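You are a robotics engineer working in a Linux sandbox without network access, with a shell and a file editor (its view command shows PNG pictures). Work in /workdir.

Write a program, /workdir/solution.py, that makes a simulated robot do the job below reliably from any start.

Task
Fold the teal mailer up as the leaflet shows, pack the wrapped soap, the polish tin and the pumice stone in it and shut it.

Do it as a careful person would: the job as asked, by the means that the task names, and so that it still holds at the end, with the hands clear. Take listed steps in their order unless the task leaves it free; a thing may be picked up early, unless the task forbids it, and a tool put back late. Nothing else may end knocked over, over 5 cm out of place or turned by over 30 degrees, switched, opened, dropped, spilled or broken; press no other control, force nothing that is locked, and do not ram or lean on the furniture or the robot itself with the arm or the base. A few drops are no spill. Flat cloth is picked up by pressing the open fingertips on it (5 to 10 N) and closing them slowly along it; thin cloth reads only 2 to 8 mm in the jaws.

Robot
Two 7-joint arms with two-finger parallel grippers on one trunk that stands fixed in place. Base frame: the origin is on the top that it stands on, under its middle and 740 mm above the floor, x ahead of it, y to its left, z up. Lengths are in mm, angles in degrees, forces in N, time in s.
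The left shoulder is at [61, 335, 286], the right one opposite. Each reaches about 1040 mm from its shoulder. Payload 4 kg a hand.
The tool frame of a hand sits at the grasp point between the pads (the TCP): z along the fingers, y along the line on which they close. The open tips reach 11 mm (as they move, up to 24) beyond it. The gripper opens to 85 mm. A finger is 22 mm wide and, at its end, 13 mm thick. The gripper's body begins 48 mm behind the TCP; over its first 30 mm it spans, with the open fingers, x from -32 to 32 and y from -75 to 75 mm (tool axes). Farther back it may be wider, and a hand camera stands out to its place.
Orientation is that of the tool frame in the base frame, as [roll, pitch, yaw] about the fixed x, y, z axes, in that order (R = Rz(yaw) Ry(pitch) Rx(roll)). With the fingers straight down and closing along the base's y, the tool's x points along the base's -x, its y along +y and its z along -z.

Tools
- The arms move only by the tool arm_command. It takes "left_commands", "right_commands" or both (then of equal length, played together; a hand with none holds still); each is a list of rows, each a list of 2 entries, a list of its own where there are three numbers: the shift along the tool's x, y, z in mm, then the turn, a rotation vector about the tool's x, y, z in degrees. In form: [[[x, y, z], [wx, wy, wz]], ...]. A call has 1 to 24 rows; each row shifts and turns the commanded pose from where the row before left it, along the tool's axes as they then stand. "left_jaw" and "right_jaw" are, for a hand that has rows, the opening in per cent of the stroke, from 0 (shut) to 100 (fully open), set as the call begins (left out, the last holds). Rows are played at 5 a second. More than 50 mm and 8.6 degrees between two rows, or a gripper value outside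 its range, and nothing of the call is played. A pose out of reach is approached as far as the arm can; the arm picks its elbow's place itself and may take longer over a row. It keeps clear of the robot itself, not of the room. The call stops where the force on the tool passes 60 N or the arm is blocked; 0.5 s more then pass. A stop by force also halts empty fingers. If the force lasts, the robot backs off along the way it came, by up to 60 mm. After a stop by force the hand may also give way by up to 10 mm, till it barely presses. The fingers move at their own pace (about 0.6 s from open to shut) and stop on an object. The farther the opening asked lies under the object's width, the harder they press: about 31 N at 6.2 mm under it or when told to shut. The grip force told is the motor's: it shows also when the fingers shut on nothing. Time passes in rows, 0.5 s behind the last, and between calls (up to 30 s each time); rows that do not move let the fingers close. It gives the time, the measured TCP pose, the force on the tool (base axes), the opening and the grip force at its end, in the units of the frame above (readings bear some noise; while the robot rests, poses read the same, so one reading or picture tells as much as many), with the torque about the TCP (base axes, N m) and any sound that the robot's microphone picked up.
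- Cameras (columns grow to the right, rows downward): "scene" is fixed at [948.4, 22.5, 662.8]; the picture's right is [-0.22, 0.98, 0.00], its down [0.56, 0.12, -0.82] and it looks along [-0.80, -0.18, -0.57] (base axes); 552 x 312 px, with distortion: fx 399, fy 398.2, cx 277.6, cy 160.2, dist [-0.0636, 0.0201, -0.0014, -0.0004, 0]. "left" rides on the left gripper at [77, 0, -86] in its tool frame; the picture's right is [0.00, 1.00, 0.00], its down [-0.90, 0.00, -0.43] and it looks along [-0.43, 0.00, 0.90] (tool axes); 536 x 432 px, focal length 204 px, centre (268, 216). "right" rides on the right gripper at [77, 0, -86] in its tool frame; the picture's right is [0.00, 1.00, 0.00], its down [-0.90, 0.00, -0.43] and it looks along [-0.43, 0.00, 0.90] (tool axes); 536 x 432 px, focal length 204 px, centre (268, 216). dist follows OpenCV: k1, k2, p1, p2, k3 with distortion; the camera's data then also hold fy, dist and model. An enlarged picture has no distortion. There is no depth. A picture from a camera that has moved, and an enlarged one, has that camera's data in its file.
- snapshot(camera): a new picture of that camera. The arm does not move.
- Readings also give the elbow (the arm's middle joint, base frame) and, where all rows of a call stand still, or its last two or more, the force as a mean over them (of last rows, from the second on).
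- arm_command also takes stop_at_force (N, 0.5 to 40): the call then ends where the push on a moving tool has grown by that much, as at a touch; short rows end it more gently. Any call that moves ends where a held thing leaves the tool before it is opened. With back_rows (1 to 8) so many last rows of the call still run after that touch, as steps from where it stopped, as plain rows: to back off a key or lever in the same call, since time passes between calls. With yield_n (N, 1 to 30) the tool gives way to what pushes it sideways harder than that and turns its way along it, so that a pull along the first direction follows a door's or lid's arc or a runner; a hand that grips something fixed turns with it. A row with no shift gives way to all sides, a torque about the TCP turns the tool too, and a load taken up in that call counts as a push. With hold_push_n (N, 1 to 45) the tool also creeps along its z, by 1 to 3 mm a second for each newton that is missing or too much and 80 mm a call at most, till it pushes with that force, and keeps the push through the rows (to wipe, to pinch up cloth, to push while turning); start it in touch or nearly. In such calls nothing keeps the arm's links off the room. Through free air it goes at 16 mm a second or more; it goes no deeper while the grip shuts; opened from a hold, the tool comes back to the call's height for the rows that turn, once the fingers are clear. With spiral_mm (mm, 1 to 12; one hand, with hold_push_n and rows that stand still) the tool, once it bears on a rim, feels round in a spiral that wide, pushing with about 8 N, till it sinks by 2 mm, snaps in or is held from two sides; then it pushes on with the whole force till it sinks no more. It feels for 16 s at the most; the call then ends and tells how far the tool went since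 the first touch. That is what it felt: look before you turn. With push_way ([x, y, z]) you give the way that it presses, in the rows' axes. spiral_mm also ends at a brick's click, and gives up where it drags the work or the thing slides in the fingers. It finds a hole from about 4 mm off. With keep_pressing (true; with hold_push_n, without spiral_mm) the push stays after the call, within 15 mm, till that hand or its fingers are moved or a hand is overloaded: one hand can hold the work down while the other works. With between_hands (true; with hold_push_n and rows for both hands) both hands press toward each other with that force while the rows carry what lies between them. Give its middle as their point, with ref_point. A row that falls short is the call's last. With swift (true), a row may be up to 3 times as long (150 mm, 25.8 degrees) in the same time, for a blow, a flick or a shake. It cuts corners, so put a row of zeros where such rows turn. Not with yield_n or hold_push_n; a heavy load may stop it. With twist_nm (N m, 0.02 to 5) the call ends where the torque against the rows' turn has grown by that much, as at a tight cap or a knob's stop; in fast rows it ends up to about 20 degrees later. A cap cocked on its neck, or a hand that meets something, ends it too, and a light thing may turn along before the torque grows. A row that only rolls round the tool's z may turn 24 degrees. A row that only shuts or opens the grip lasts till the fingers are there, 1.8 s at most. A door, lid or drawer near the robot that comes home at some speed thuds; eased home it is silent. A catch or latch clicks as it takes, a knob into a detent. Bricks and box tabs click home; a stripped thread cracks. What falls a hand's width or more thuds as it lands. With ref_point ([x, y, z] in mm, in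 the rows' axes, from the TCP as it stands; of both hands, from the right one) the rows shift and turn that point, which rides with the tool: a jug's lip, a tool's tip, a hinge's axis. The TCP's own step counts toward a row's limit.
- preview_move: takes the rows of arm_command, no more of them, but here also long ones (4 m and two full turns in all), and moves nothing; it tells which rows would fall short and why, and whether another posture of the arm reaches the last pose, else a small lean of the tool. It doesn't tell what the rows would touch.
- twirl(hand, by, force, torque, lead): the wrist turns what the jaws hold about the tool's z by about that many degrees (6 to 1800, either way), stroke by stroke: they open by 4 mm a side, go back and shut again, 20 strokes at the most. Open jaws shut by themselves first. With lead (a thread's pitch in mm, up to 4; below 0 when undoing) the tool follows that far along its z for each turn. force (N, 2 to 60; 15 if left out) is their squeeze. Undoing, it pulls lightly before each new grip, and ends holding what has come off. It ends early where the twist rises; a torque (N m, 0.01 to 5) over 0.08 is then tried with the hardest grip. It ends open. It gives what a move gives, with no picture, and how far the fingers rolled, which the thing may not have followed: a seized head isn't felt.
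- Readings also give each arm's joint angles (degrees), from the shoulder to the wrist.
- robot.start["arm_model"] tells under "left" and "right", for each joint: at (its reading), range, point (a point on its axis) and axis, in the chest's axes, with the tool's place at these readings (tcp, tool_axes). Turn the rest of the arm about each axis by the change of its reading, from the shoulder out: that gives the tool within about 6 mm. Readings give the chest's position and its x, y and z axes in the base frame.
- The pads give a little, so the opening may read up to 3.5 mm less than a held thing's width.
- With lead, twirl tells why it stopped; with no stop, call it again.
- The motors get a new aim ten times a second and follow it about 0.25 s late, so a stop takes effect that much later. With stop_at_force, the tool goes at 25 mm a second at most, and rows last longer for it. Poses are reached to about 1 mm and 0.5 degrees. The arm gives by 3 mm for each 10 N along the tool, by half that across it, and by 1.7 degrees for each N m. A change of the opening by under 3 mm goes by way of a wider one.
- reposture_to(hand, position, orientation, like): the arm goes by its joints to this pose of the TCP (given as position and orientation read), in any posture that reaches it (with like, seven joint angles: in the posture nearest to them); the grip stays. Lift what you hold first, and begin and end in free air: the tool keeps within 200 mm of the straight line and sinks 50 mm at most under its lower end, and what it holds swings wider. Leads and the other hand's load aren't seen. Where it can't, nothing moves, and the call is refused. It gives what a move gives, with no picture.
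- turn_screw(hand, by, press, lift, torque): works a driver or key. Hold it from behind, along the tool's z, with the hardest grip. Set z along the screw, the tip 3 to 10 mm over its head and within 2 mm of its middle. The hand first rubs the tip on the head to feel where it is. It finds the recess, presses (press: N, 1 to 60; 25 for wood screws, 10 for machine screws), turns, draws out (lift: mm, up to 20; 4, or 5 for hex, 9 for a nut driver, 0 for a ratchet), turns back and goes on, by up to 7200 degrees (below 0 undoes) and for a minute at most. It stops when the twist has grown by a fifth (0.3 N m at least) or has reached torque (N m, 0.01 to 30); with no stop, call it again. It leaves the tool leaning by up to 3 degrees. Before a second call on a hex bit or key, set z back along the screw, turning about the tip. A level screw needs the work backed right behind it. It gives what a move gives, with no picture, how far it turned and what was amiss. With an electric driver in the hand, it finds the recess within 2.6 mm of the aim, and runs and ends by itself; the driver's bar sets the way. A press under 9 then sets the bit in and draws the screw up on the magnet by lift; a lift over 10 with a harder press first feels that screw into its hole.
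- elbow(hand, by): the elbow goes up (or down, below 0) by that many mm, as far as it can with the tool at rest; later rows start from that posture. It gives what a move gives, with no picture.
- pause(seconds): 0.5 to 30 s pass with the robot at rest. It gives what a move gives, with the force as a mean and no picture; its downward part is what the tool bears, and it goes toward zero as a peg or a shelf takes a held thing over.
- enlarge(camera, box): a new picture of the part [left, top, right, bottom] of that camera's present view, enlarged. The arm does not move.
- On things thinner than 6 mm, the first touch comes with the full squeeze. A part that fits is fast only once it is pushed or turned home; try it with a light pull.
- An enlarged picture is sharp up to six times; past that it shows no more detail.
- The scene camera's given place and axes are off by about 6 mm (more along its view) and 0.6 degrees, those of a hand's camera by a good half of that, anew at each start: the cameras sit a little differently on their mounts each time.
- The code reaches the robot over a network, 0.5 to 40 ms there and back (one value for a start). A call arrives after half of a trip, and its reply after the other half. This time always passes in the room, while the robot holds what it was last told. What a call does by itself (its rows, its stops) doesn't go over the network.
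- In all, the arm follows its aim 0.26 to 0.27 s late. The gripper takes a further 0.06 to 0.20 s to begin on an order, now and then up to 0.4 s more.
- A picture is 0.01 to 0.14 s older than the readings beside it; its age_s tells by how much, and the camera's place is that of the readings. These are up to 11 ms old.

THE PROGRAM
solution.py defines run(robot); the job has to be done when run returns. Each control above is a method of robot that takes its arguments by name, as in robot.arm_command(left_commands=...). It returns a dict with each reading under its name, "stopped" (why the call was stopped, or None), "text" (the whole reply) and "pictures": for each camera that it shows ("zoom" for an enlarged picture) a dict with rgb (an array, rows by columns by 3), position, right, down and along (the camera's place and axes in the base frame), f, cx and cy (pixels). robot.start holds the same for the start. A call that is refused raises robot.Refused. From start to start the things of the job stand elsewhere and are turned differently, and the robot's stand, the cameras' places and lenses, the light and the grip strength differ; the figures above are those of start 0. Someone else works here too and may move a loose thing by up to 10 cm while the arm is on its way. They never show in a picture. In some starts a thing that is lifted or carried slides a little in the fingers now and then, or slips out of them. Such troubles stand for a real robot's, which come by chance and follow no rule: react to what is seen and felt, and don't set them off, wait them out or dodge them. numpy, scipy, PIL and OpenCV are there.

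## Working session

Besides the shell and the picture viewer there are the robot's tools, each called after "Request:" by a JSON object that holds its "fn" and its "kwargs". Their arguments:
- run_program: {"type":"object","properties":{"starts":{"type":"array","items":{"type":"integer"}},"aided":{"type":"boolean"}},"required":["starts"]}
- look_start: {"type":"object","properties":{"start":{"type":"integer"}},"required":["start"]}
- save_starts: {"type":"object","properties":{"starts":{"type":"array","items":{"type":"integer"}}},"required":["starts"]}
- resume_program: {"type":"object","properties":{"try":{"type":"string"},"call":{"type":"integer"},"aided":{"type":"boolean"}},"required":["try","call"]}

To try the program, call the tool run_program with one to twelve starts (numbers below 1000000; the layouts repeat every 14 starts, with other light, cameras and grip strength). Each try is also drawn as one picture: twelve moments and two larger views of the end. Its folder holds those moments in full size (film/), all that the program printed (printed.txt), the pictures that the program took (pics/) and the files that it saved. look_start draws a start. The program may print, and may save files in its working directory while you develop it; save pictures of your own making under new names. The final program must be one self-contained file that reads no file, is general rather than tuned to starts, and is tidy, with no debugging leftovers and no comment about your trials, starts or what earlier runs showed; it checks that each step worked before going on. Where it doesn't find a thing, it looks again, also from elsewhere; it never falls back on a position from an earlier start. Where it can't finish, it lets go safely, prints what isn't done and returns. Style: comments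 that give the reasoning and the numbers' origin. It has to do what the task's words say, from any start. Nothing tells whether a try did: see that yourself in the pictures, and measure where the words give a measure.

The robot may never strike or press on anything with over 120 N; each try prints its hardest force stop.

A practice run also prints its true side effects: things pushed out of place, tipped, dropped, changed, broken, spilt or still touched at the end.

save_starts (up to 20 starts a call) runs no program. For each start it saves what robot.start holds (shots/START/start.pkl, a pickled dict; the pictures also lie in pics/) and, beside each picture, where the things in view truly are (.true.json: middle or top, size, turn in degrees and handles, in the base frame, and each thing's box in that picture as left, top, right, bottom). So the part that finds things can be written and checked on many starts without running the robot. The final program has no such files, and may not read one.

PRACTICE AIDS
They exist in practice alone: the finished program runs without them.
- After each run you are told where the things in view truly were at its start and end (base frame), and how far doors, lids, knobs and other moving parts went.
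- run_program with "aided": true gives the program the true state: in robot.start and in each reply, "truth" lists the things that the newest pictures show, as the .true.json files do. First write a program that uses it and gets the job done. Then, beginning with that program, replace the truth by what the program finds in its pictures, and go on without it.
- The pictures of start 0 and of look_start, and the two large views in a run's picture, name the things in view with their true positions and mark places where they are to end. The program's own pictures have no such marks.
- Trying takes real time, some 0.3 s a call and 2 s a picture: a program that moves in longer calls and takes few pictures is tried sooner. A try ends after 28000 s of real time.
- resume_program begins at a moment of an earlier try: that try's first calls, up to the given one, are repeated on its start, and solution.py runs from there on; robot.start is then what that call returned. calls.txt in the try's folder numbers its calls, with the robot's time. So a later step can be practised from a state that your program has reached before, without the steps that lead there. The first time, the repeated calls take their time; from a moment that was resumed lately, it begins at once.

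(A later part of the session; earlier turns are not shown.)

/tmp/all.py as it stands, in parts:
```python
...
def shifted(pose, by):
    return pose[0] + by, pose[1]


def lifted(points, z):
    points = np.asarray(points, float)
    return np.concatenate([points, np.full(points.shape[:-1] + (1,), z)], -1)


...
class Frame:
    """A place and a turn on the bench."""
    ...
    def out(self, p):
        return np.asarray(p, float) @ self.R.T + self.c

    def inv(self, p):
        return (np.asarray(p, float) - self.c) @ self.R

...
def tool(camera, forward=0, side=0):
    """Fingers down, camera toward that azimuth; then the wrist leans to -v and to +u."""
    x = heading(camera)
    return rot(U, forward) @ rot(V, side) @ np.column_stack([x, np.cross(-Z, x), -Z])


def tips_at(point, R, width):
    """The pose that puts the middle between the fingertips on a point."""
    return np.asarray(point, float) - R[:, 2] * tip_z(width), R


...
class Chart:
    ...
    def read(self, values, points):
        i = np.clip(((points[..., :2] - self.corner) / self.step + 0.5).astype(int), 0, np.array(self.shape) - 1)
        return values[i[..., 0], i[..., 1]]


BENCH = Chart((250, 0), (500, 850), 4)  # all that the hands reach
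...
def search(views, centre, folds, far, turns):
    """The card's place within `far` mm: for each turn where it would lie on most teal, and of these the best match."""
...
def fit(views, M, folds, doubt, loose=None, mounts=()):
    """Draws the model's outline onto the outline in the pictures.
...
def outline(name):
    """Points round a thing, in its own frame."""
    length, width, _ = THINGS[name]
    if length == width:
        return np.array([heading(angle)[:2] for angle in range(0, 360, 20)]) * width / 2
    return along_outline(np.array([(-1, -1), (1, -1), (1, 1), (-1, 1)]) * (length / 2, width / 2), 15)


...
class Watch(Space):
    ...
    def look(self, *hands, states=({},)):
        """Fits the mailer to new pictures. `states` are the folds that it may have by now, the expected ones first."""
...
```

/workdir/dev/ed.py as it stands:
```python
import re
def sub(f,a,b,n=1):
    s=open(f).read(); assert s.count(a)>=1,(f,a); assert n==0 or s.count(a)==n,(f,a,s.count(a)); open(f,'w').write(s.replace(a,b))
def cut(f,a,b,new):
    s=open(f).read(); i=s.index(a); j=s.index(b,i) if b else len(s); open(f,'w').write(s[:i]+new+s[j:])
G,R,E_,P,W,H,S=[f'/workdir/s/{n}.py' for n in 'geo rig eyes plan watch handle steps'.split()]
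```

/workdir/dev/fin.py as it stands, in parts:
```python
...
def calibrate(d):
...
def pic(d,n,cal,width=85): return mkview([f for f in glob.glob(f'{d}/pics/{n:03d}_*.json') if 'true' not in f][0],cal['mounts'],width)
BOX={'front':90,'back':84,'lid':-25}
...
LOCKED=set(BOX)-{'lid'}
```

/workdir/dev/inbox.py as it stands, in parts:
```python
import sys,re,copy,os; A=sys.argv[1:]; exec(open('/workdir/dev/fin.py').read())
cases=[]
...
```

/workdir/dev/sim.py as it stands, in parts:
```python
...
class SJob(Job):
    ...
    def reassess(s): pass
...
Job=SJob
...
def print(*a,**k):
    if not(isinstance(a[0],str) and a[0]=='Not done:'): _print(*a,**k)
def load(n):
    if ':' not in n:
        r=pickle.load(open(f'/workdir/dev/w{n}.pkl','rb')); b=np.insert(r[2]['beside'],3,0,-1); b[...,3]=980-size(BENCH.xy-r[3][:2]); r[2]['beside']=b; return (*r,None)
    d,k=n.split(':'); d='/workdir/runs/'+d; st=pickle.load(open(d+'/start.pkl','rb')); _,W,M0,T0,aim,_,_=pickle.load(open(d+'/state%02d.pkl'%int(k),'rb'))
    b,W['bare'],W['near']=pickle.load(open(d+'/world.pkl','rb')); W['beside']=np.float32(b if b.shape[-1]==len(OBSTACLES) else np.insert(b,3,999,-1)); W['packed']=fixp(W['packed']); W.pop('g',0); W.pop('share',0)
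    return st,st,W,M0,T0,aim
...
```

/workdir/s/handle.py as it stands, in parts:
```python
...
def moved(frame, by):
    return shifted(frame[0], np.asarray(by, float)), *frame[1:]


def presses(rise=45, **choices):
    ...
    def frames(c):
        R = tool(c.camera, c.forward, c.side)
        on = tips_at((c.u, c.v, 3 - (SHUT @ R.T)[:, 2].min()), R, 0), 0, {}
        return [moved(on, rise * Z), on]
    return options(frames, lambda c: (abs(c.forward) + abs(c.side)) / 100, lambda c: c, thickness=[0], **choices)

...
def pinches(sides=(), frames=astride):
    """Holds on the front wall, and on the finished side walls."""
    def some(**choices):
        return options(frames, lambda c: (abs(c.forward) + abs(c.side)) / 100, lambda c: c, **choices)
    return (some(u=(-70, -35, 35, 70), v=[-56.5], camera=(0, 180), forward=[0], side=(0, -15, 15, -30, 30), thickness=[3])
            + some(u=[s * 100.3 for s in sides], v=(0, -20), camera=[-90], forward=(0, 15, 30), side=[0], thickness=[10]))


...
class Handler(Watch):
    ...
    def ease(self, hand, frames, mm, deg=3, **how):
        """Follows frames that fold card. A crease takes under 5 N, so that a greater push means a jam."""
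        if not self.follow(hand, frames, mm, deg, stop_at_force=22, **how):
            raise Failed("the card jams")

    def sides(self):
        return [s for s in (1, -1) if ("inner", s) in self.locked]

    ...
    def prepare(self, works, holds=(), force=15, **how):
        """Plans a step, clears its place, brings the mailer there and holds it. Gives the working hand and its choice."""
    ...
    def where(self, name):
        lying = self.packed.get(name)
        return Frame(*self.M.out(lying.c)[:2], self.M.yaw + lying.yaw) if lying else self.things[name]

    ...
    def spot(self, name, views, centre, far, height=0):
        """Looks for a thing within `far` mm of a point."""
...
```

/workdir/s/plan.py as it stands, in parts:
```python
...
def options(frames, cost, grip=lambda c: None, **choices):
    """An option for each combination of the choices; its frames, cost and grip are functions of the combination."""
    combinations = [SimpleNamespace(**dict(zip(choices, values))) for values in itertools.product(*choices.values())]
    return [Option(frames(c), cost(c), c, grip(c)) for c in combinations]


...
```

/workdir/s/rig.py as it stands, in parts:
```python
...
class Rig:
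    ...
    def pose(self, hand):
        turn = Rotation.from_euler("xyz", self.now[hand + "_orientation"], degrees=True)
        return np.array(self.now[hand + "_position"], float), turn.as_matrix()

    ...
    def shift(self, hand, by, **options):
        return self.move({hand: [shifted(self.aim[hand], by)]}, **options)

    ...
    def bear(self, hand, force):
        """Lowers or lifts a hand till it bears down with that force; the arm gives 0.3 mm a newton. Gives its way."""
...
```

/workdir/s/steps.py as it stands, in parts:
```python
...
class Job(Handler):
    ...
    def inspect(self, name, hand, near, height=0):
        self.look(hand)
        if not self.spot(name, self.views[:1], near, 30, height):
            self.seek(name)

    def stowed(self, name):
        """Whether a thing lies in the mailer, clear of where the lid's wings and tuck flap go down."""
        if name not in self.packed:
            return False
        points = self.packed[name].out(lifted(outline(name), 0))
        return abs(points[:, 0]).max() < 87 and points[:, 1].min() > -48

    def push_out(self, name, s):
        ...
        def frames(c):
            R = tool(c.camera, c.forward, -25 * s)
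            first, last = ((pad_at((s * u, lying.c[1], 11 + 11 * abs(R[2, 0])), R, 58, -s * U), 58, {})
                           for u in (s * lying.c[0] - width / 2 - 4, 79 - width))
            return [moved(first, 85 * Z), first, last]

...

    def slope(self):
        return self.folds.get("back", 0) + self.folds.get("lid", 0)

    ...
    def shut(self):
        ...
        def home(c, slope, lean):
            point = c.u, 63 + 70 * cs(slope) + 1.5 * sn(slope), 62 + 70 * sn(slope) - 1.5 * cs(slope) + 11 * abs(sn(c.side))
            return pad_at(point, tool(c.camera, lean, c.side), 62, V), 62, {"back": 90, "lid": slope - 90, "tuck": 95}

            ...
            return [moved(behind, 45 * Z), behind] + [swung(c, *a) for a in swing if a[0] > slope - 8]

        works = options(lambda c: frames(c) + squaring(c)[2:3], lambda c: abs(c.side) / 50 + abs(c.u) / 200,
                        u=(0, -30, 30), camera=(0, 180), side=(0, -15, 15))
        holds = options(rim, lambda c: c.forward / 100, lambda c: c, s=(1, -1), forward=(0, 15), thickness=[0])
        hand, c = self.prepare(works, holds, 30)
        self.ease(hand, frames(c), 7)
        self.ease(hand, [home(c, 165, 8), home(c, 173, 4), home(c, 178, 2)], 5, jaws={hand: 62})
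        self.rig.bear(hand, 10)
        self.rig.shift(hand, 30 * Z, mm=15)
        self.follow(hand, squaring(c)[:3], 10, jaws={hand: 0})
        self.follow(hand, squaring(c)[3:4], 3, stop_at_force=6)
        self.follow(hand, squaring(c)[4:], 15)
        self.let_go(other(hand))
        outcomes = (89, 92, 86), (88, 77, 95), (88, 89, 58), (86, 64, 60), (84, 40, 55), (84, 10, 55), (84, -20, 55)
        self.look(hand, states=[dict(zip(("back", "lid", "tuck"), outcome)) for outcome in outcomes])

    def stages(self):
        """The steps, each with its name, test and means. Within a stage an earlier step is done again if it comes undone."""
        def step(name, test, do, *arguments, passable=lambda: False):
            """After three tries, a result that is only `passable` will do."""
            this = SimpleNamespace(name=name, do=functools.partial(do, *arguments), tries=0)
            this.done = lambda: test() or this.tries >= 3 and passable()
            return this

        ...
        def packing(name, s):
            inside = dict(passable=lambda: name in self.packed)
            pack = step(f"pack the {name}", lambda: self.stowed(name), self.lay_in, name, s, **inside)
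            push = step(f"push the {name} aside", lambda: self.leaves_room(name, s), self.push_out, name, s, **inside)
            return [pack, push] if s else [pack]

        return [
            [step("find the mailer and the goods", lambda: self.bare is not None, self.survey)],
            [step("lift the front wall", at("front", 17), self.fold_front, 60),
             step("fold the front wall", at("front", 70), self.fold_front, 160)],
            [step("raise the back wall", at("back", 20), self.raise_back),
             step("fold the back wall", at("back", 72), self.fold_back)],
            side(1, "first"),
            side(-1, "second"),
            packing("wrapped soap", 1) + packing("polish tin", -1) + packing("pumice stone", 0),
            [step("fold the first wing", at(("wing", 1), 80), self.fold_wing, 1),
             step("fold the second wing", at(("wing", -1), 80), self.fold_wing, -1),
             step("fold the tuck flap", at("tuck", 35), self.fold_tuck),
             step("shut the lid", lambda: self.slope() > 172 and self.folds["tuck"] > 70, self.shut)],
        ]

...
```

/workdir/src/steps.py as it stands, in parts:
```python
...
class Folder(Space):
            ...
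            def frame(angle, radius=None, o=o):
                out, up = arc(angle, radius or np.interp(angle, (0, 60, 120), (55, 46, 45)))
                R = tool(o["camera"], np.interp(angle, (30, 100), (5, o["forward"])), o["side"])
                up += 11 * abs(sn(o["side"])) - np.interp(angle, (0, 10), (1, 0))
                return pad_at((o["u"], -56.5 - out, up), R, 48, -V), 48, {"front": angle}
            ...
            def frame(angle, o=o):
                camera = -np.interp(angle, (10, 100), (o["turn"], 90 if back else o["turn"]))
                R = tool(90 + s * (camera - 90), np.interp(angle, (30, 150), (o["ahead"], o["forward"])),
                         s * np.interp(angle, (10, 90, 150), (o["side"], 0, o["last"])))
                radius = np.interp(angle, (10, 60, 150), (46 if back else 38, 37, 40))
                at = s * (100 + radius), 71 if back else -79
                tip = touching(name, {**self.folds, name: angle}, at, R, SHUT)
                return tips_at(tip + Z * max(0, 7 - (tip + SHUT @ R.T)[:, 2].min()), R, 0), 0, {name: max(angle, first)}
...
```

View /tmp/a.png

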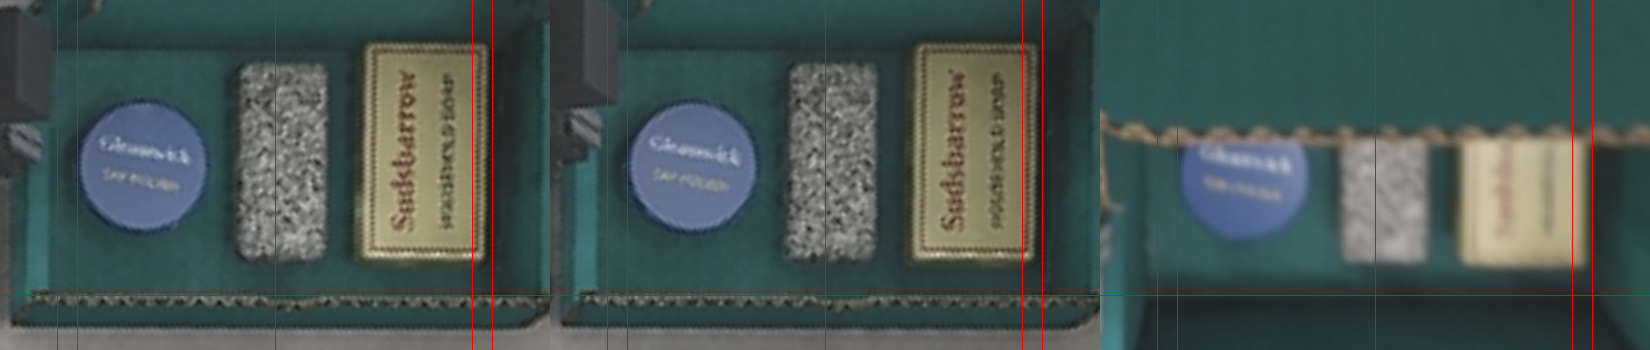

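```bash
cd /workdir && cat > /tmp/so.py <<'E'
exec(open('/workdir/dev/fin.py').read())
d='/workdir/runs/093_start129'; cal=calibrate(d)
fs=sorted((int(os.path.basename(f).split('_')[0]),f) for f in glob.glob(d+'/pics/*.png'))
ims=[]
for n,f in fs:
    if 640<n<906 and ('right' in f or 'left' in f) and any(m==n+1 and 'zoom' in g for m,g in fs):
        im=cv2.imread(f)[20:330,70:470].copy(); cv2.putText(im,str(n),(4,20),0,.7,(0,255,255),2); ims.append(im)
ims=ims[-16:]; ims+=[ims[0]*0]*(-len(ims)%4)
cv2.imwrite('/tmp/a.png',np.vstack([np.hstack(ims[i:i+4]) for i in range(0,len(ims),4)]))
E
OMP_NUM_THREADS=1 python3 /tmp/so.py; for d in runs/092_start* runs/090_start* runs/089_start*; do [ -f $d/log.txt ] || continue; n=$(grep -n -E "^[0-9]+ [0-9]+s shut " $d/log.txt | head -1 | cut -d: -f1); [ -z "$n" ] && continue; echo -n "$d "; sed -n "$((n-9)),$((n-1))p" $d/log.txt | grep -E " (ease|bear) " | sed -E 's/\([^)]*\)//' | sed -E 's/.* (ease|bear) +[LR]\[[-0-9]+,([-0-9]+),([-0-9]+)\] F\[[-0-9]+,[-0-9]+,([-0-9]+)\].*/\1 \3:\4/' | tail -7 | tr '\n' ' ' | sed 's/bear //g'; echo; done; grep -n "^def tips_at" -A12 s/*.py | cut -c1-150; grep -n "^def pad_at" -A8 s/*.py| cut -c1-150; grep -n "def follow" -A8 s/handle.py; grep -n "def take_up" -A42 s/handle.py
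```

```text
runs/092_start105 ease 68:4 66:3 64:3 61:3 60:4 60:7 60:9 
runs/092_start109 ease 77:2 ease 66:3 65:3 63:2 60:5 60:5 60:9 
runs/092_start110 ease 77:4 ease 66:4 63:2 61:3 60:4 60:7 60:10 
runs/092_start111 ease 76:1 ease 64:3 61:4 60:4 59:7 59:6 59:8 
runs/092_start112 ease 171:4 ease 79:2 ease 64:2 61:3 60:3 60:6 60:8 
runs/092_start113 ease 176:2 ease 78:2 ease 65:4 63:2 61:2 60:2 59:8 
runs/092_start114 ease 175:2 ease 78:1 ease 65:3 63:2 61:2 60:5 60:8 
runs/092_start115 ease 176:2 ease 78:2 ease 66:3 63:2 60:2 59:5 59:7 
runs/092_start116 ease 175:2 ease 77:4 ease 64:3 62:3 60:3 60:7 
runs/092_start117 ease 79:6 ease 64:3 62:3 60:4 60:5 60:7 60:9 
runs/092_start118 ease 177:3 ease 79:5 ease 65:2 63:3 61:2 60:4 60:8 
runs/092_start119 ease 79:2 ease 67:3 66:3 65:3 63:3 60:3 60:7 
runs/090_start86 ease 80:6 ease 66:2 64:4 62:3 60:4 60:5 60:8 
runs/090_start87 ease 80:3 ease 68:4 66:3 64:3 62:3 60:3 60:8 
runs/090_start88 ease 173:3 ease 80:3 ease 66:2 64:4 61:4 60:3 60:8 
runs/090_start89 ease 79:7 ease 66:4 63:5 62:4 61:4 60:7 60:8 
runs/090_start90 ease 79:2 ease 67:4 65:3 62:3 60:4 60:6 60:7 
runs/090_start92 ease 176:2 ease 79:2 ease 66:2 63:1 60:2 60:6 59:8 
runs/090_start94 ease 80:4 ease 67:3 64:3 62:3 60:2 60:6 60:8 
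s/geo.py:222:def tips_at(point, R, width):
s/geo.py-223-    """The pose that puts the middle between the fingertips on a point."""
s/geo.py-224-    return np.asarray(point, float) - R[:, 2] * tip_z(width), R
s/geo.py-225-
s/geo.py-226-
s/geo.py-227-def pad_at(point, R, width, toward):
s/geo.py-228-    """The pose that puts the tip of one pad, the one on the side `toward`, on a point."""
s/geo.py-229-    return tips_at(np.asarray(point, float) - R[:, 1] * np.sign(R[:, 1] @ toward) * width / 2, R, width)
s/geo.py-230-
s/geo.py-231-
s/geo.py-232-FINGERS = 8  # so many of the hull's boxes are the fingers
s/geo.py-233-
s/geo.py-234-
s/geo.py:227:def pad_at(point, R, width, toward):
s/geo.py-228-    """The pose that puts the tip of one pad, the one on the side `toward`, on a point."""
s/geo.py-229-    return tips_at(np.asarray(point, float) - R[:, 1] * np.sign(R[:, 1] @ toward) * width / 2, R, width)
s/geo.py-230-
s/geo.py-231-
s/geo.py-232-FINGERS = 8  # so many of the hull's boxes are the fingers
s/geo.py-233-
s/geo.py-234-
s/geo.py-235-def hull(width):
50:    def follow(self, hand, frames, mm, deg=3, **how):
51-        return self.rig.move({hand: [self.M.pose(frame[0]) for frame in frames]}, mm, deg, **how)
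52-
53-    def ease(self, hand, frames, mm, deg=3, **how):
54-        """Follows frames that fold card. A crease takes under 5 N, so that a greater push means a jam."""
55-        if not self.follow(hand, frames, mm, deg, stop_at_force=22, **how):
56-            raise Failed("the card jams")
57-
58-    def sides(self):
173:    def take_up(self, plan, force):
174-        """Puts both hands where a plan begins. False if the mailer is not where it was."""
175-        hand, holder, self.attempted = plan.hand, other(plan.hand), plan.work.choice
176-        for each, option in ((hand, plan.work), (holder, plan.hold)):
177-            if not option or option.grip != self.grips[each]:
178-                self.let_go(each)
179-        if not plan.hold:
180-            return True
181-        if plan.work.grip:
182-            return self.hold(hand, plan.work, 0) and self.hold(holder, plan.hold, force)
183-        return self.hold(holder, plan.hold, force) and self.hover(hand, plan.work)
184-
185-    def prepare(self, works, holds=(), force=15, **how):
186-        """Plans a step, clears its place, brings the mailer there and holds it. Gives the working hand and its choice."""
187-        shunned = []
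188-        for turn in range(16):
189-            plan = self.choose(works, holds, reluctance=0.1 * turn, shunned=shunned, **how)
190-            hand, holder = plan.hand, other(plan.hand)
191-            clouds = [plan.moving] + [option.cloud for option in (plan.work, plan.hold) if option]
192-            used = [plan.place.out(points) for points in clouds]
193-            wish = (hand, plan.work.grip) if plan.work.grip else (holder, holds and plan.hold.grip)
194-            leg = None if plan.place is self.M else self.route(plan.place, wish)
195-            if leg:
196-                used += list(spread(np.vstack([leg.places[1:], plan.place.row]), lowest(card(self.folds))))
197-            margins = dict(zip(OBSTACLES, self.margins(np.vstack(used))))
198-            blocking = min(THINGS, key=margins.get)
199-            with contextlib.suppress(NoWay):
200-                if not leg and plan.place is not self.M:
201-                    shunned.append(plan.place)
202-                elif margins[blocking] < -2:
203-                    if not (self.set_aside(blocking, np.vstack(used)) or "spared" not in how and self.uncover(blocking)):
204-                        shunned.append(plan.place)
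205-                elif leg:
206-                    self.bring(leg)
207-                elif self.take_up(plan, force):
208-                    return hand, plan.work.choice
209-        raise Failed("the mailer does not come to rest at a good place")
210-
211-    # ---- the goods
212-    def holds(self, point):
213-        return len(self.sides()) == 2 and all(abs(self.M.inv(point)[:2]) < (95, 55))
214-
215-    def note(self, name, frame):
```

View /tmp/a.png

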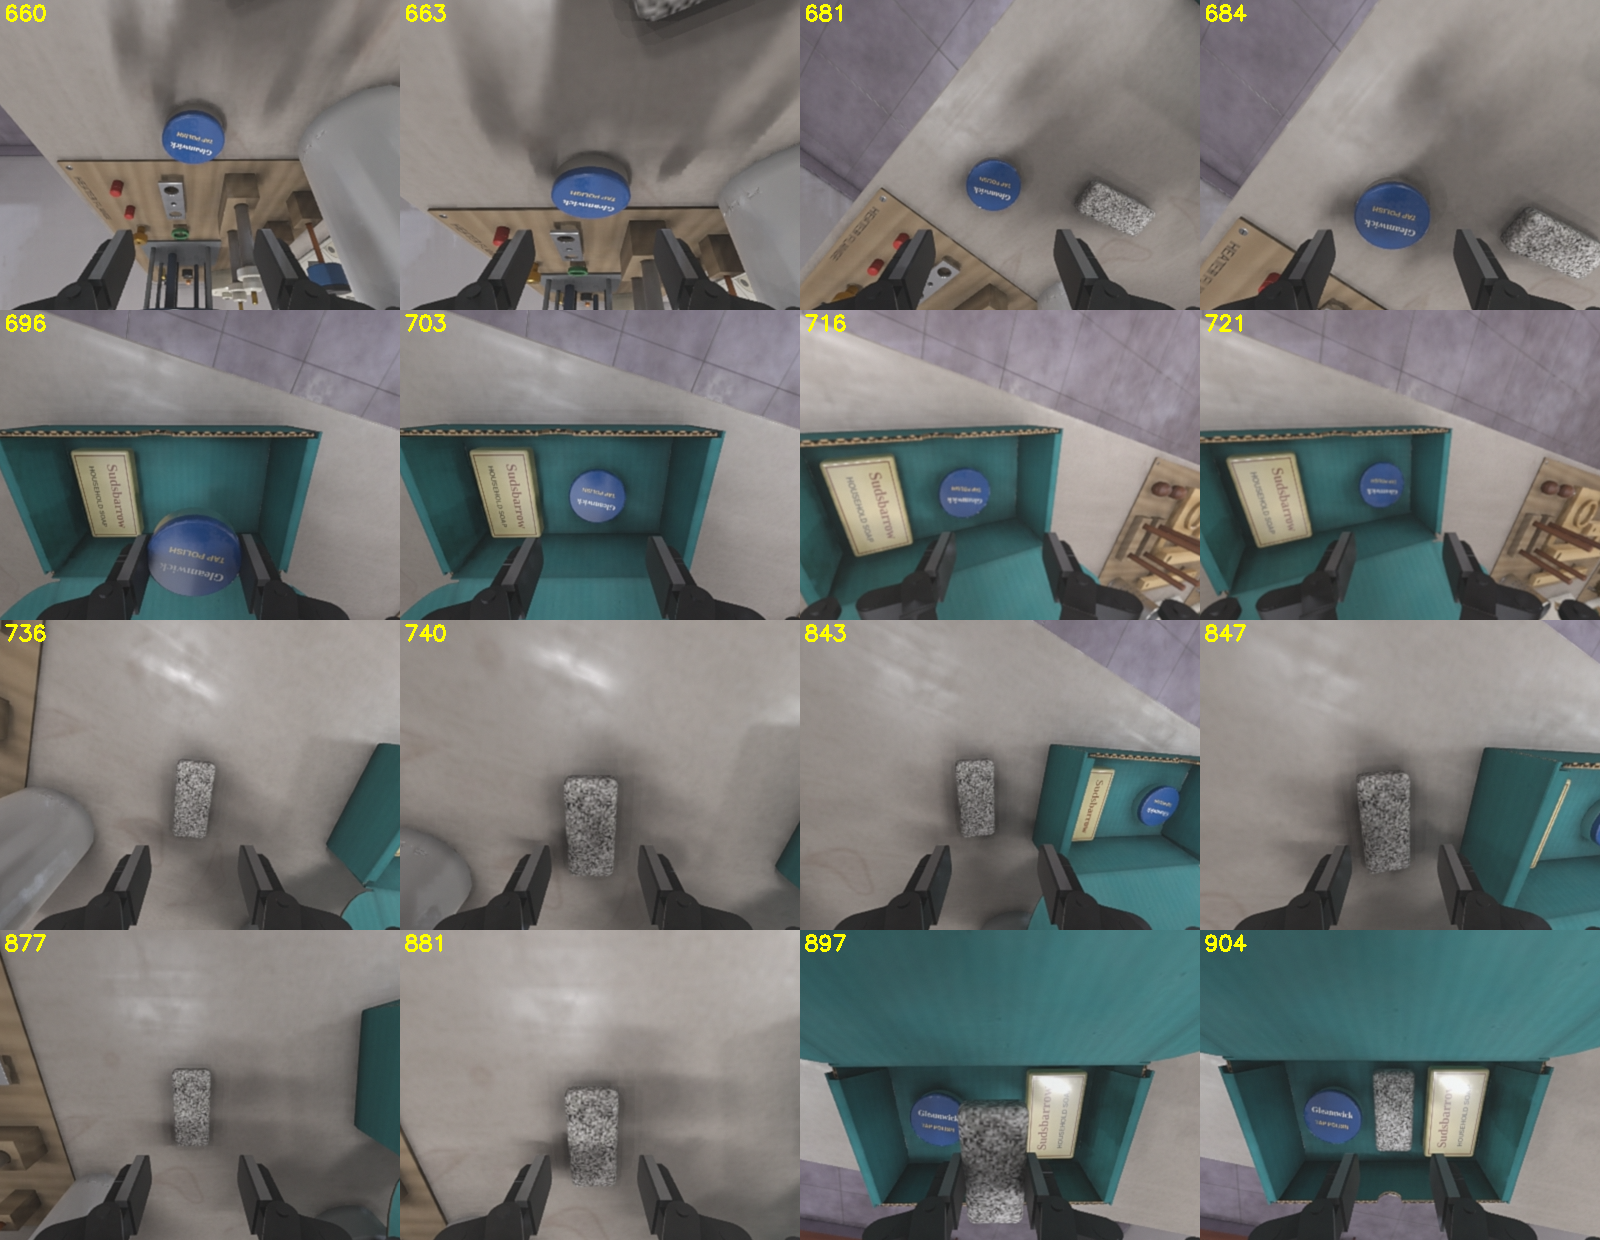

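```bash
cd /workdir && cat > /tmp/e.py <<'E'
exec(open('dev/ed.py').read())
sub(S,'''    def slope(self):
''','''    def overreach(self, name, s):
        """By how much a thing reaches in under its wing, whose inner face comes down 83 mm from the middle."""
        return (s * self.packed[name].out(lifted(outline(name), 0))[:, 0]).max() - 82.5 if name in self.packed else 0

    def draw_in(self, name, s):
        """No finger fits between a thing and the side wall, so the fingertips draw it away by its top, 21 mm high."""
        self.spot(name, self.views[:1], self.where(name).c, 20)
        if self.overreach(name, s) <= 0:
            return
        lying, way = self.packed[name], -s * min(12, self.overreach(name, s) + 5) * U

        def frames(c):
            R = tool(c.camera, c.forward, c.side)
            over = tips_at(lying.c - 10 * s * U + Z * (25 + abs(R[2, :2]) @ (11, 13)), R, 0), 0, {}
            return [moved(over, 85 * Z), over, moved(over, way)]

        works = options(frames, lambda c: (abs(c.forward) + abs(c.side)) / 50,
                        camera=(90, -90, 0, 180), forward=(0, 15), side=(0, 15, -15))
        hand, c = self.prepare(works, pinches(self.sides()))
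        self.ease(hand, frames(c)[:2], 10)
        self.rig.bear(hand, 8)
        self.rig.shift(hand, self.M.R @ way, mm=3)
        self.rig.shift(hand, 90 * Z, mm=15)
        self.inspect(name, hand, self.M.out(lying.c + way))

    def slope(self):
''')
sub(S,'''        self.rig.bear(hand, 10)
        self.rig.shift(hand, 30 * Z, mm=15)
''','''        # The lid stops 6 mm under that last frame. A wing that stands on the goods stops it 7 mm sooner.
        for force in (10, 22):
            self.rig.bear(hand, force)
            self.lid_home = self.rig.pose(hand)[0][2] < home(c, 178, 2)[0][0][2] - 3.5
            if self.lid_home:
                break
        self.folds.update(back=89, lid=92 if self.lid_home else 80, tuck=86)
        self.rig.shift(hand, 30 * Z, mm=15)
''')
sub(S,'''        outcomes = (89, 92, 86), (88, 77, 95), (88, 89, 58), (86, 64, 60), (84, 40, 55), (84, 10, 55), (84, -20, 55)
        self.look(hand, states=[dict(zip(("back", "lid", "tuck"), outcome)) for outcome in outcomes])
''','''        mishaps = (88, 89, 58), (86, 64, 60), (84, 40, 55), (84, 10, 55), (84, -20, 55)
        self.look(hand, states=[{}] + [dict(zip(("back", "lid", "tuck"), mishap)) for mishap in mishaps])

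    def is_shut(self):
        """Touch tells that the lid went home; the pictures, good to some 12 degrees here, that it has not sprung open."""
        return self.lid_home and self.slope() > 160 and self.folds["tuck"] > 70
''')
sub(S,'''lambda: self.slope() > 172 and self.folds["tuck"] > 70, self.shut)''','''self.is_shut, self.shut)''')
sub(S,'''        def step(name, test, do, *arguments, passable=lambda: False):
            """After three tries, a result that is only `passable` will do."""
''','''        def step(name, test, do, *arguments, passable=lambda: False, always=False):
            """After three tries, a result that is only `passable` will do. A step that begins with a check runs `always`."""
''')
sub(S,'''lambda: test() or this.tries >= 3 and passable()''','''lambda: this.tries >= always and test() or this.tries >= 3 and passable()''')
sub(S,'''        return [
            [step("find the mailer''','''        def clearing(name, s):
            return step(f"keep the {name} clear of its wing", lambda: self.overreach(name, s) <= 0, self.draw_in, name, s,
                        passable=lambda: True, always=True)

        return [
            [step("find the mailer''')
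sub(S,'''packing("pumice stone", 0),
''','''packing("pumice stone", 0),
            [clearing("wrapped soap", 1), clearing("polish tin", -1)],
''')
E
python3 /tmp/e.py; grep -n "^class Job" -A8 s/steps.py; grep -n "def __init__" -A6 s/handle.py; grep -n "def pose" -A5 s/rig.py; grep -n "def shift" -A4 s/rig.py; grep -n "def hover" -A22 s/handle.py; grep -n "^def pinches" -A16 s/*.py | cut -c1-160; cat simall; cat dev/lk.py | cut -c1-200; wc -l dev/stress.py dev/sim*.py
```

```text
27:class Job(Handler):
28-    """The leaflet's steps. Each one starts from the folds that were last seen, so that it can be tried again."""
29-
30-    def measure(self, hand, name, angles):
31-        """Measures a fold, whose likeliest angles come first."""
32-        self.look(hand, states=[{name: angle} for angle in angles])
33-
34-    def pinch_flap(self, hand, frame):
35-        self.follow(hand, [frame] * 2, 8, jaws={hand: 0})
46:    def __init__(self, rig):
47-        super().__init__(rig)
48-        self.load, self.sought, self.attempted, self.packed = None, None, None, {}
49-
50-    def follow(self, hand, frames, mm, deg=3, **how):
51-        return self.rig.move({hand: [self.M.pose(frame[0]) for frame in frames]}, mm, deg, **how)
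52-
84:    def pose(self, hand):
85-        turn = Rotation.from_euler("xyz", self.now[hand + "_orientation"], degrees=True)
86-        return np.array(self.now[hand + "_position"], float), turn.as_matrix()
87-
88-    def force(self, hand):
89-        return np.array(self.now[hand + "_ft_force"], float)
153:    def shift(self, hand, by, **options):
154-        return self.move({hand: [shifted(self.aim[hand], by)]}, **options)
155-
156-    def jaws(self, hand, width, rows=3):
157-        self.move({hand: [self.aim[hand]] * rows}, jaws={hand: width})
88:    def hover(self, hand, option):
89-        """Brings a hand to an option's first frame and looks from there. False if the mailer is not where it was."""
90-        before = self.M
91-        self.approach(hand, option.poses(before), option.frames[0][1])
92-        self.look(hand)
93-        return before.off(self.M.row)[0] < 14
94-
95-    def take(self, hand, option):
96-        """Takes an option's hold, unless the hand has it."""
97-        rig, grip = self.rig, option.grip
98-        if self.grips[hand] != grip:
99-            self.let_go(hand)
100-            if not self.hover(hand, option):
101-                return False
102-            self.grips[hand] = grip
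103-            self.follow(hand, option.frames[:1] + [moved(option.frames[1], 15 * Z)] * (not grip.thickness), 20)
104-            self.follow(hand, option.frames[1:2], 15 if grip.thickness else 6)
105-            if grip.thickness:
106-                rig.jaws(hand, 0, 4)
107-                self.folds["front"] = 90
108-        if grip.thickness and not 0.45 * grip.thickness < rig.width(hand) < grip.thickness + 2.5:
109-            raise Failed("the wall is not between the fingers")
110-        return True
s/handle.py:24:def pinches(sides=(), frames=astride):
s/handle.py-25-    """Holds on the front wall, and on the finished side walls."""
s/handle.py-26-    def some(**choices):
s/handle.py-27-        return options(frames, lambda c: (abs(c.forward) + abs(c.side)) / 100, lambda c: c, **choices)
s/handle.py-28-    return (some(u=(-70, -35, 35, 70), v=[-56.5], camera=(0, 180), forward=[0], side=(0, -15, 15, -30, 30), thickness=[3])
s/handle.py-29-            + some(u=[s * 100.3 for s in sides], v=(0, -20), camera=[-90], forward=(0, 15, 30), side=[0], thickness=[10]))
s/handle.py-30-
s/handle.py-31-
s/handle.py-32-# How the hand may lean along a thing that it takes, and across it. Only the first three fit into the mailer.
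s/handle.py-33-LEANS = [(pitch, roll) for roll in (0, -12, 12) for pitch in (0, -15, 15, -30, 30, -42, 42)]
s/handle.py-34-
s/handle.py-35-
s/handle.py-36-def grasp(lean, width):
s/handle.py-37-    """In a thing's own frame: the fingers across it, their lowest corner 4 mm over the bench once they are shut on it."""
s/handle.py-38-    R = tool(0, *lean[::-1])
s/handle.py-39-    lowest_corner = 9 - 11 * abs(R[2, 0]) - width / 2 * abs(R[2, 1])
s/handle.py-40-    return shifted(tips_at((0, 0, 9), R, width), R[:, 2] * (lowest_corner - 4) / -R[2, 2])
#!/bin/bash
# simall "A layouts" "B layouts" [flags]
cd /workdir; (OMP_NUM_THREADS=1 python3 dev/sim.py $1 $3 > /tmp/oA 2>&1 &  OMP_NUM_THREADS=1 python3 dev/sim.py $2 $3 > /tmp/oB 2>&1; wait); cat /tmp/oA /tmp/oB | cut -c1-200 | awk '$0!~/^  [a-z ]/ || /->\[-?[0-9]*, -?[0-9]*\]|NOWAY|False| [2-9]\.[0-9][0-9] [lr] |!!|cpu/'
# offline: how well do saved looks tell hypotheses apart
import sys,glob,time
src=''.join(open(f'/workdir/s/{f}.py').read() for f in ('geo','rig','eyes','plan','watch','handle','steps'))
exec(compile(src,'/tmp/all.py','exec')); exec(open('/workdir/dev/dbg.py').read())
KEY={'front':'fw','back':'bw','lid':'l','tuck':'tf'}
for s_,c_ in((1,'r'),(-1,'l')):
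    for n_,k_ in(('front ear','fe'),('back ear','be'),('outer','ow'),('top','wt'),('inner','iw'),('wing','lw')): KEY[n_,s_]=c_+k_
def load(run,n):
    d=pickle.load(open(f'/workdir/runs/{run}/look{n:04d}.pkl','rb')); st=pickle.load(open(f'/workdir/runs/{run}/start.pkl','rb'))
    g=Rig(SimpleNamespace(start=st)); views=[]
    for _,cam,pic,now,tr in d['raw']:
        g.now=now; views.append(View(cam,dict(pic,rgb=cv2.imdecode(pic['rgb'],1)),d['mounts'][cam],g.parts(cam)))
    A={''.join(w[0] for w in n[12:].split()):t['now'] for n,t in d['T'].items() if n.startswith('teal mailer ') and 'now' in t}
    t=d['T']['teal mailer']
    return SimpleNamespace(d=d,views=views,rig=g,M=Frame(*d['after'][0]),folds=d['after'][1],true={k:A.get(v,0) for k,v in KEY.items()},TM=Frame(*t['centre'][:2],t['yaw']))
def draw(views,M,folds,out,scale=1.5):
    ims=[]
    for v in views:
        im=cv2.resize(np.uint8(v.rgb*(0.6+0.4*v.open[...,None])),None,fx=scale,fy=scale)
        for c in shape_of(M,folds)[1]: cv2.polylines(im,[np.int32(v.project(c[:len(c)//2])*scale)],True,(255,255,0),1)
        ims.append(im)
    H=max(i.shape[0] for i in ims); cv2.imwrite(out,np.hstack([np.pad(i,((0,H-i.shape[0]),(0,0),(0,0))) for i in ims])[...,::-1])
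if __name__=='__main__':
    run=sys.argv[1]
    for n in map(int,sys.argv[2:]):
        L=load(run,n); print('look',n); t=time.time()
        for name in ('front','back','lid',('front ear',1),('back ear',1),('front ear',-1),('back ear',-1),('outer',1)):
            an=np.arange(-30,111,20); m=np.array([[mismatch([v],L.M,{**L.folds,name:a}) for a in an] for v in L.views]); m0=np.array([mismatch([v],L.M,L.folds) for v in L.views])
            print(f'{KEY[name]:4} true {L.true[name]:4.0f}',*(m-m0[:,None]).round(1))
        print(m0,time.time()-t); draw(L.views,L.M,L.folds,f'/tmp/l{n}.png')
  33 dev/stress.py
 111 dev/sim.py
 144 total
```

```bash
cd /workdir && python3 - <<'E'
exec(open('dev/ed.py').read())
sub(S,'''    def measure(self, hand, name, angles):
''','''    lid_home = False

    def measure(self, hand, name, angles):
''')
E
cat dev/sim.py | cut -c1-230; cat > /tmp/acc.py <<'E'
__name__='x'; exec(open('/workdir/dev/fin.py').read())
import re
def meas(view,M,tints,name,c):
    j=Job.__new__(Job); j.M=M; j.tints=tints; j.near=np.ones(BENCH.shape,bool); j.locked=LOCKED; j.packed={name:Frame(*c,90)}; j.things={}
    j.note=lambda n,f: j.packed.__setitem__(n,Frame(*M.inv(f.c)[:2],f.yaw-M.yaw))
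    ok=j.spot(name,[view],M.out((*c,0)),20)
    return ok,round(j.overreach(name,np.sign(c[0]))+82.5,1)
d='/workdir/runs/093_start129'; cal=calibrate(d); v=pic(d,904,cal,44); M,_,sh=fit([v],Frame(256,25,106),BOX,8,{'lid':4})
print(129,M.row.round(),sh,meas(v,M,cal['tints'],'wrapped soap',(54,5)),meas(v,M,cal['tints'],'polish tin',(-52,5)))
for s in (105,109,110,111,112,113,114,115,116,117,118,119):
    run=f'092_start{s}'; ns=sorted(int(f[-8:-4]) for f in glob.glob(f'/workdir/runs/{run}/look*.pkl'))
    txt=open(f'/workdir/runs/{run}/log.txt').read(); i=[m.start() for m in re.finditer(r's (set_down|lay_in) ',txt)][-1]
    n=int(re.search(r'look#(\d+)',txt[i:]).group(1)); L=load(run,n); st=pickle.load(open(f'/workdir/runs/{run}/start.pkl','rb'))
    tints=L.d.get('tints') or L.d.get('state',{}).get('tints')
    if tints is None: print(list(L.d)); break
    out=[]
    for name,sg in(('wrapped soap',1),('polish tin',-1)):
        t=L.d['T'][name]; tf=Frame(*L.TM.inv(np.array(t['centre']))[:2],t['yaw']-L.TM.yaw)
        out+=[meas(L.views[0],L.M,tints,name,(sg*52,5)),round((sg*tf.out(lifted(outline(name),0))[:,0]).max(),1)]
    print(s,n,*out)
E
OMP_NUM_THREADS=1 timeout 100 python3 /tmp/acc.py
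```

```text
import sys,time,traceback
src=''.join(open(f'/workdir/s/{f}.py').read() for f in ('geo','rig','eyes','plan','watch','handle','steps'))
open('/tmp/all.py','w').write(src); exec(compile(src,'/tmp/all.py','exec'))
exec(open('/workdir/dev/dbg.py').read())
VERB='-v' in sys.argv; STOP=int(([a[2:] for a in sys.argv if a[:2]=='-s']+[99])[0])
def short(c): return c and ' '.join(f'{k[:3]}={v}' for k,v in vars(c).items() if k not in('force','thickness'))
class FRig(Rig):
    def __init__(s,st,now):
        super().__init__(SimpleNamespace(start=st)); s.now=now; s.aim={h:Rig.pose(s,h) for h in HANDS}; s.w=dict.fromkeys(HANDS,85); s.t=0
    def pose(s,h): return s.aim[h] if hasattr(s,'aim') else Rig.pose(s,h)
    def parts(s,c): return []
    def call(s,name,**k): s.t+=k.get('seconds',0)
    def move(s,paths,mm=45,deg=8,jaws=None,**o):
        for h,p in paths.items():
            ps=between(s.aim[h],p,mm,deg); s.t+=.2*len(ps)+.5
            sl=slack(s.shoulder[h],*stacked(ps)).min()
            if sl<-8: print('      !! slack',h,round(sl),traceback.extract_stack()[-3].name,traceback.extract_stack()[-3].lineno)
            s.aim[h]=p[-1]
        s.w.update(jaws or {}); s.heard+='click'; return True
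    def width(s,h):
        if s.w[h]==0 and s.loaded==h: return THINGS[s.job.load[0]][1]
        if s.w[h]==0 and s.job.grips[h]: return s.job.grips[h].thickness
        return s.w[h] or 2
    def bear(s,h,f): return -14*Z if f==20 and not s.job.grips[h] else 0*Z
    def reaches(s,h,p): return True
    def settle(s,h): pass
    def straighten(s,h): pass
def diag(s,works,holds,give=5,overhang=0,shared=None,**k):
    rest=card(s.folds); print('folds',s.folds)
    moved = [state[size(state - rest) > 4] for state in (card({**s.folds, **folds}) for _, _, folds in works[0].frames)]
    moving, held = thinned(np.vstack(moved), 6), thinned(np.vstack([rest, *moved[:shared]]), 6)
    places,_=s.places(); places=places[:1500]
    for o in works[:24]:
        print('W',short(o.choice),'gaps',np.array([gap(pose, hull(width)[FINGERS:], card({**s.folds, **folds})) for pose, width, folds in o.frames]).round(),'rate',s.rate(o,places).min(1).round(2),s.rate(o,s.M.row)[:,0].round(2))
    ok=[o for o in holds if gap(o.frames[-1][0], hull(o.frames[-1][1])[FINGERS:], held)>1.5]
    print('holds fitting',len(ok),'of',len(holds))
    res=[]
    for w in works[::max(1,len(works)//20)]:
        for h in ok[::max(1,len(ok)//40)]:
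            res.append((min(hand_gap(pose,width,*h.frames[-1][:2]) for pose,width,_ in w.frames[:shared]),short(w.choice),short(h.choice)))
    for r in sorted(res)[::-1][:8]: print(r)
    print('card',crowding(s.card_margins(places,np.vstack([rest,moving]))).min(), dict(zip(OBSTACLES,s.card_margins(s.M.row,moving)[0].round())))
class SJob(Job):
    def __init__(s,rig):
        super().__init__(rig); rig.job=s
    def survey(s):
        s.__dict__.update(W); s.M=Frame(*M0); [s.note(k,None if r is None else Frame(*r)) for k,r in T0.items() if k not in s.packed]; s.things.update({k:None for k in s.packed})
    def look(s,*h,states=({},)):
        s.folds.update(states[0]); s.views=[None]
        if ('back ear',1) in states[0]: s.folds['back']=72
    def snap(s,c): pass
    def spot(s,name,views,centre,*a):
        if s.holds(centre): s.note(name,Frame(*centre[:2],s.where(name).yaw))
        return True
    def zoom(s,*a): pass
    def carries(s,*a): return True
    def slid(s,*a): return 0*Z
    views=[None]
    def bite(s,*a): return 0*Z
    def choose(s,*a,**k):
        t=time.time()
        try: p=super().choose(*a,**k); s.last=p
        except Failed:
            if '-d' in sys.argv: diag(s,*a,**k); sys.exit()
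            raise
        if '-D' in sys.argv and p.cost>2: diag(s,*a,**k)
        if VERB: print(f'      plan {p.cost:.2f} at {p.place.row[0]} {"stay" if p.place is s.M else ""} {p.hand} [{short(p.work.choice)}] hold [{p.hold and short(p.hold.choice)}] {time.time()-t:.1f}s')
        return p
    def bring(s,leg):
        s.notes.append(f'carry{leg.hand[0].upper()}({leg.cost:.1f})->{leg.places[-1].round().astype(int).tolist()}'); super().bring(leg)
    def set_aside(s,name,used):
        r=super().set_aside(name,used); s.notes.append(f'{name[-5:]}->{r and s.things[name].c[:2].round().astype(int).tolist()}'); return r
    def reassess(s): pass
    def travel(s,hand,poses,width=None):
        try: return super().travel(hand,poses,width)
        except Failed:
            s.notes.append('NOWAY'+hand[0]+':'+traceback.extract_stack()[-3].name)
            if '-t' in sys.argv and traceback.extract_stack()[-2].name!='go_to_best':
                rig=s.rig; partner=other(hand); w=rig.width(hand) if width is None else width
                print('NO WAY',hand,'from',rig.aim[hand][0].round(),round(bearing(rig.aim[hand][1][:,0])),'to',poses[0][0].round(),round(bearing(poses[0][1][:,0])),poses[0][1][:,2].round(2),'partner',rig.aim[partner][0].round(),ri
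                for path in list(s.ways(hand,poses[0]))[::9][:4]:
                    ps=[rig.aim[hand]]+between(rig.aim[hand],path,30,10); p,R=stacked(ps); cb=s.M.out(card(s.folds))
                    f=lambda m:'%d(%d,%d)@%.1f'%(m.min(),m[0],m[-1],m.argmin()/len(m))
                    am=s.arm_margins(hand,p,R); mg=s.margins(skin_at(round(w))@R.transpose(0,2,1)+p[:,None])
                    print('   slack',f(am[:,0]),'mast',f(am[:,1]),list(OBSTACLES)[mg.min(0).argmin()],f(mg[:,mg.min(0).argmin()]),'arm',f(arm_gap(s.arm(hand,p,R),s.arm(partner,*rig.aim[partner]))),'card',f(np.array([gap(q,hull(w),
            raise
    def complete(s,stage):
        s.g=getattr(s,'g',0)+1
        return s.g<=STOP and super().complete(stage)
    def attempt(s,step):
        s.notes=[]; s.last=None; t=time.time(); super().attempt(step)
        if s.last and (VERB or s.notes or s.last.cost>1.3): print(f'  {step.name[-22:]:22} {s.last.cost:.2f} {s.last.hand[0]} {time.time()-t:.0f}s',*s.notes)
Job=SJob
_print=print
def print(*a,**k):
    if not(isinstance(a[0],str) and a[0]=='Not done:'): _print(*a,**k)
def load(n):
    if ':' not in n:
        r=pickle.load(open(f'/workdir/dev/w{n}.pkl','rb')); b=np.insert(r[2]['beside'],3,0,-1); b[...,3]=980-size(BENCH.xy-r[3][:2]); r[2]['beside']=b; return (*r,None)
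    d,k=n.split(':'); d='/workdir/runs/'+d; st=pickle.load(open(d+'/start.pkl','rb')); _,W,M0,T0,aim,_,_=pickle.load(open(d+'/state%02d.pkl'%int(k),'rb'))
    b,W['bare'],W['near']=pickle.load(open(d+'/world.pkl','rb')); W['beside']=np.float32(b if b.shape[-1]==len(OBSTACLES) else np.insert(b,3,999,-1)); W['packed']=fixp(W['packed']); W.pop('g',0); W.pop('share',0)
    return st,st,W,M0,T0,aim
def make(n):
    global W,M0,T0
    st,now,W,M0,T0,aim=load(n); g=FRig(st,now); g.aim=aim or g.aim; j=Job(g); j.survey(); j.notes=[]; j.last=None; return j
for n in [a for a in sys.argv[1:] if a[0]!='-']:
    st,now,W,M0,T0,aim=load(n)
    g=FRig(st,now); g.aim=aim or g.aim; Rig_=Rig; Rig=lambda r:g; t=time.time(); print('== layout',n,M0.round())
    try: run(None)
    except Exception: traceback.print_exc()
    Rig=Rig_; print('  cpu',round(time.time()-t),'robot',round(g.t),flush=True)
129 [[241.  30. 100.]] 0.10465116279069768 (np.False_, np.float64(79.0)) (np.False_, np.float64(78.6))
105 780 (np.True_, np.float64(78.8)) 76.1 (np.True_, np.float64(75.0)) 74.4
109 581 (np.True_, np.float64(81.9)) 79.9 (np.True_, np.float64(76.8)) 76.1
110 788 (np.True_, np.float64(81.6)) 79.7 (np.True_, np.float64(78.5)) 77.5
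111 1115 (np.True_, np.float64(80.2)) 77.0 (np.True_, np.float64(77.6)) 78.0
112 733 (np.True_, np.float64(80.6)) 74.9 (np.True_, np.float64(77.1)) 78.7
113 760 (np.True_, np.float64(80.5)) 78.0 (np.True_, np.float64(78.4)) 78.0
114 1641 (np.True_, np.float64(77.7)) 75.6 (np.True_, np.float64(78.0)) 77.0
115 634 (np.True_, np.float64(80.4)) 77.9 (np.True_, np.float64(79.2)) 76.4
116 616 (np.True_, np.float64(80.7)) 77.6 (np.True_, np.float64(76.0)) 76.6
117 692 (np.True_, np.float64(86.3)) 80.9 (np.True_, np.float64(76.6)) 77.0
118 759 (np.True_, np.float64(80.8)) 77.9 (np.True_, np.float64(79.6)) 78.7
119 935 (np.True_, np.float64(80.2)) 78.0 (np.True_, np.float64(77.2)) 76.6
```

```bash
cd /workdir && python3 - <<'E'
exec(open('dev/ed.py').read())
sub(S,'''        """By how much a thing reaches in under its wing, whose inner face comes down 83 mm from the middle."""
        return (s * self.packed[name].out(lifted(outline(name), 0))[:, 0]).max() - 82.5 if name in self.packed else 0
''','''        """How far a thing reaches in under its wing, which comes down 83 mm from the middle. Its turn is seen to 5 degrees."""
        lying = self.packed.get(name)
        if not lying:
            return 0
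        turned = (Frame(*lying.c[:2], lying.yaw + by).out(lifted(outline(name), 0)) for by in range(-5, 6))
        return min((s * points[:, 0]).max() for points in turned) - 82.5
''')
t=open('dev/sim.py').read()
t=t.replace("    def reassess(s): pass\n","    def reassess(s): pass\n    def draw_in(s,name,sg):\n        if '-o' in sys.argv and not getattr(s,name,0): setattr(s,name,1); s.packed[name]=Frame(sg*60,5,90); s.notes.append('!!draw')\n        super().draw_in(name,sg)\n")
t=t.replace("    def bear(s,h,f): return","    def bear(s,h,f):\n        if f==10: s.aim[h]=shifted(s.aim[h],-6*Z)\n        return")
open('dev/sim.py','w').write(t)
t=open('/tmp/acc.py').read()
t=t.replace("fit([v],Frame(256,25,106),BOX,8,{'lid':4})","fit([v,pic(d,905,cal)],search([v,pic(d,905,cal)],np.array([256,25,0]),BOX,100,range(0,360,8)),BOX,8,{'lid':4})")
open('/tmp/acc.py','w').write(t)
E
(OMP_NUM_THREADS=1 timeout 100 python3 /tmp/acc.py > /tmp/acc.out 2>&1; OMP_NUM_THREADS=1 timeout 100 python3 dev/sim.py 4 7 -o > /tmp/oB 2>&1) &
OMP_NUM_THREADS=1 timeout 130 python3 dev/sim.py 8 0 -o > /tmp/oA 2>&1; wait; sed 's/np.float64//g; s/np.True_/T/g' /tmp/acc.out; grep -h -E "==|wing|Could|Not|Error|cpu|line|shut" /tmp/oA /tmp/oB | cut -c1-200
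```

```text
129 [[252. -49. 106.]] 0.8876712328767123 (T, (87.9)) (T, (80.8))
105 780 (T, (78.4)) 76.1 (T, (74.7)) 74.4
109 581 (T, (81.9)) 79.9 (T, (76.5)) 76.1
110 788 (T, (80.9)) 79.7 (T, (78.2)) 77.5
111 1115 (T, (80.2)) 77.0 (T, (77.6)) 78.0
112 733 (T, (80.0)) 74.9 (T, (76.9)) 78.7
113 760 (T, (80.0)) 78.0 (T, (78.1)) 78.0
114 1641 (T, (77.7)) 75.6 (T, (77.9)) 77.0
115 634 (T, (80.4)) 77.9 (T, (78.9)) 76.4
116 616 (T, (79.1)) 77.6 (T, (75.7)) 76.6
117 692 (T, (86.3)) 80.9 (T, (76.6)) 77.0
118 759 (T, (80.8)) 77.9 (T, (79.3)) 78.7
119 935 (T, (79.9)) 78.0 (T, (76.9)) 76.6
== layout 8 [213. -69. 106.]
  soap clear of its wing 0.54 l 1s !!draw
   tin clear of its wing 0.59 r 1s !!draw
  fold the first wing    0.62 l 6s carryR(0.2)->[245, -96, 75]
  fold the second wing   0.53 l 4s carryR(0.2)->[232, -144, 0]
  shut the lid           0.41 r 2s carryR(1.0)->[219, 0, 60]
  cpu 86 robot 636
== layout 4 [242. -51.  87.]
  soap clear of its wing 0.54 r 1s !!draw
   tin clear of its wing 0.62 r 2s !!draw
  fold the first wing    0.75 r 4s carryL(0.0)->[269, 24, 165]
  fold the second wing   0.71 r 3s carryL(0.1)->[269, -24, 165]
  shut the lid           0.40 l 2s carryR(0.2)->[230, -24, 120]
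  cpu 77 robot 644
```

```bash
cd /workdir && sed -i 's/for points in turned) - 82.5/for points in turned) - 83/' s/steps.py && cp s/steps.py /tmp/steps_keep.py && sed -i 's/width \/ 2 - 4, 79 - width))/width \/ 2 - 4, 87 - width))/; s/max() < 87 and/max() < 95 and/' s/steps.py && diff s/steps.py /tmp/steps_keep.py | wc -l; ./b; cp /tmp/steps_keep.py s/steps.py; awk 'length>130' s/*.py | wc -l
```

```text
8
built
0
```

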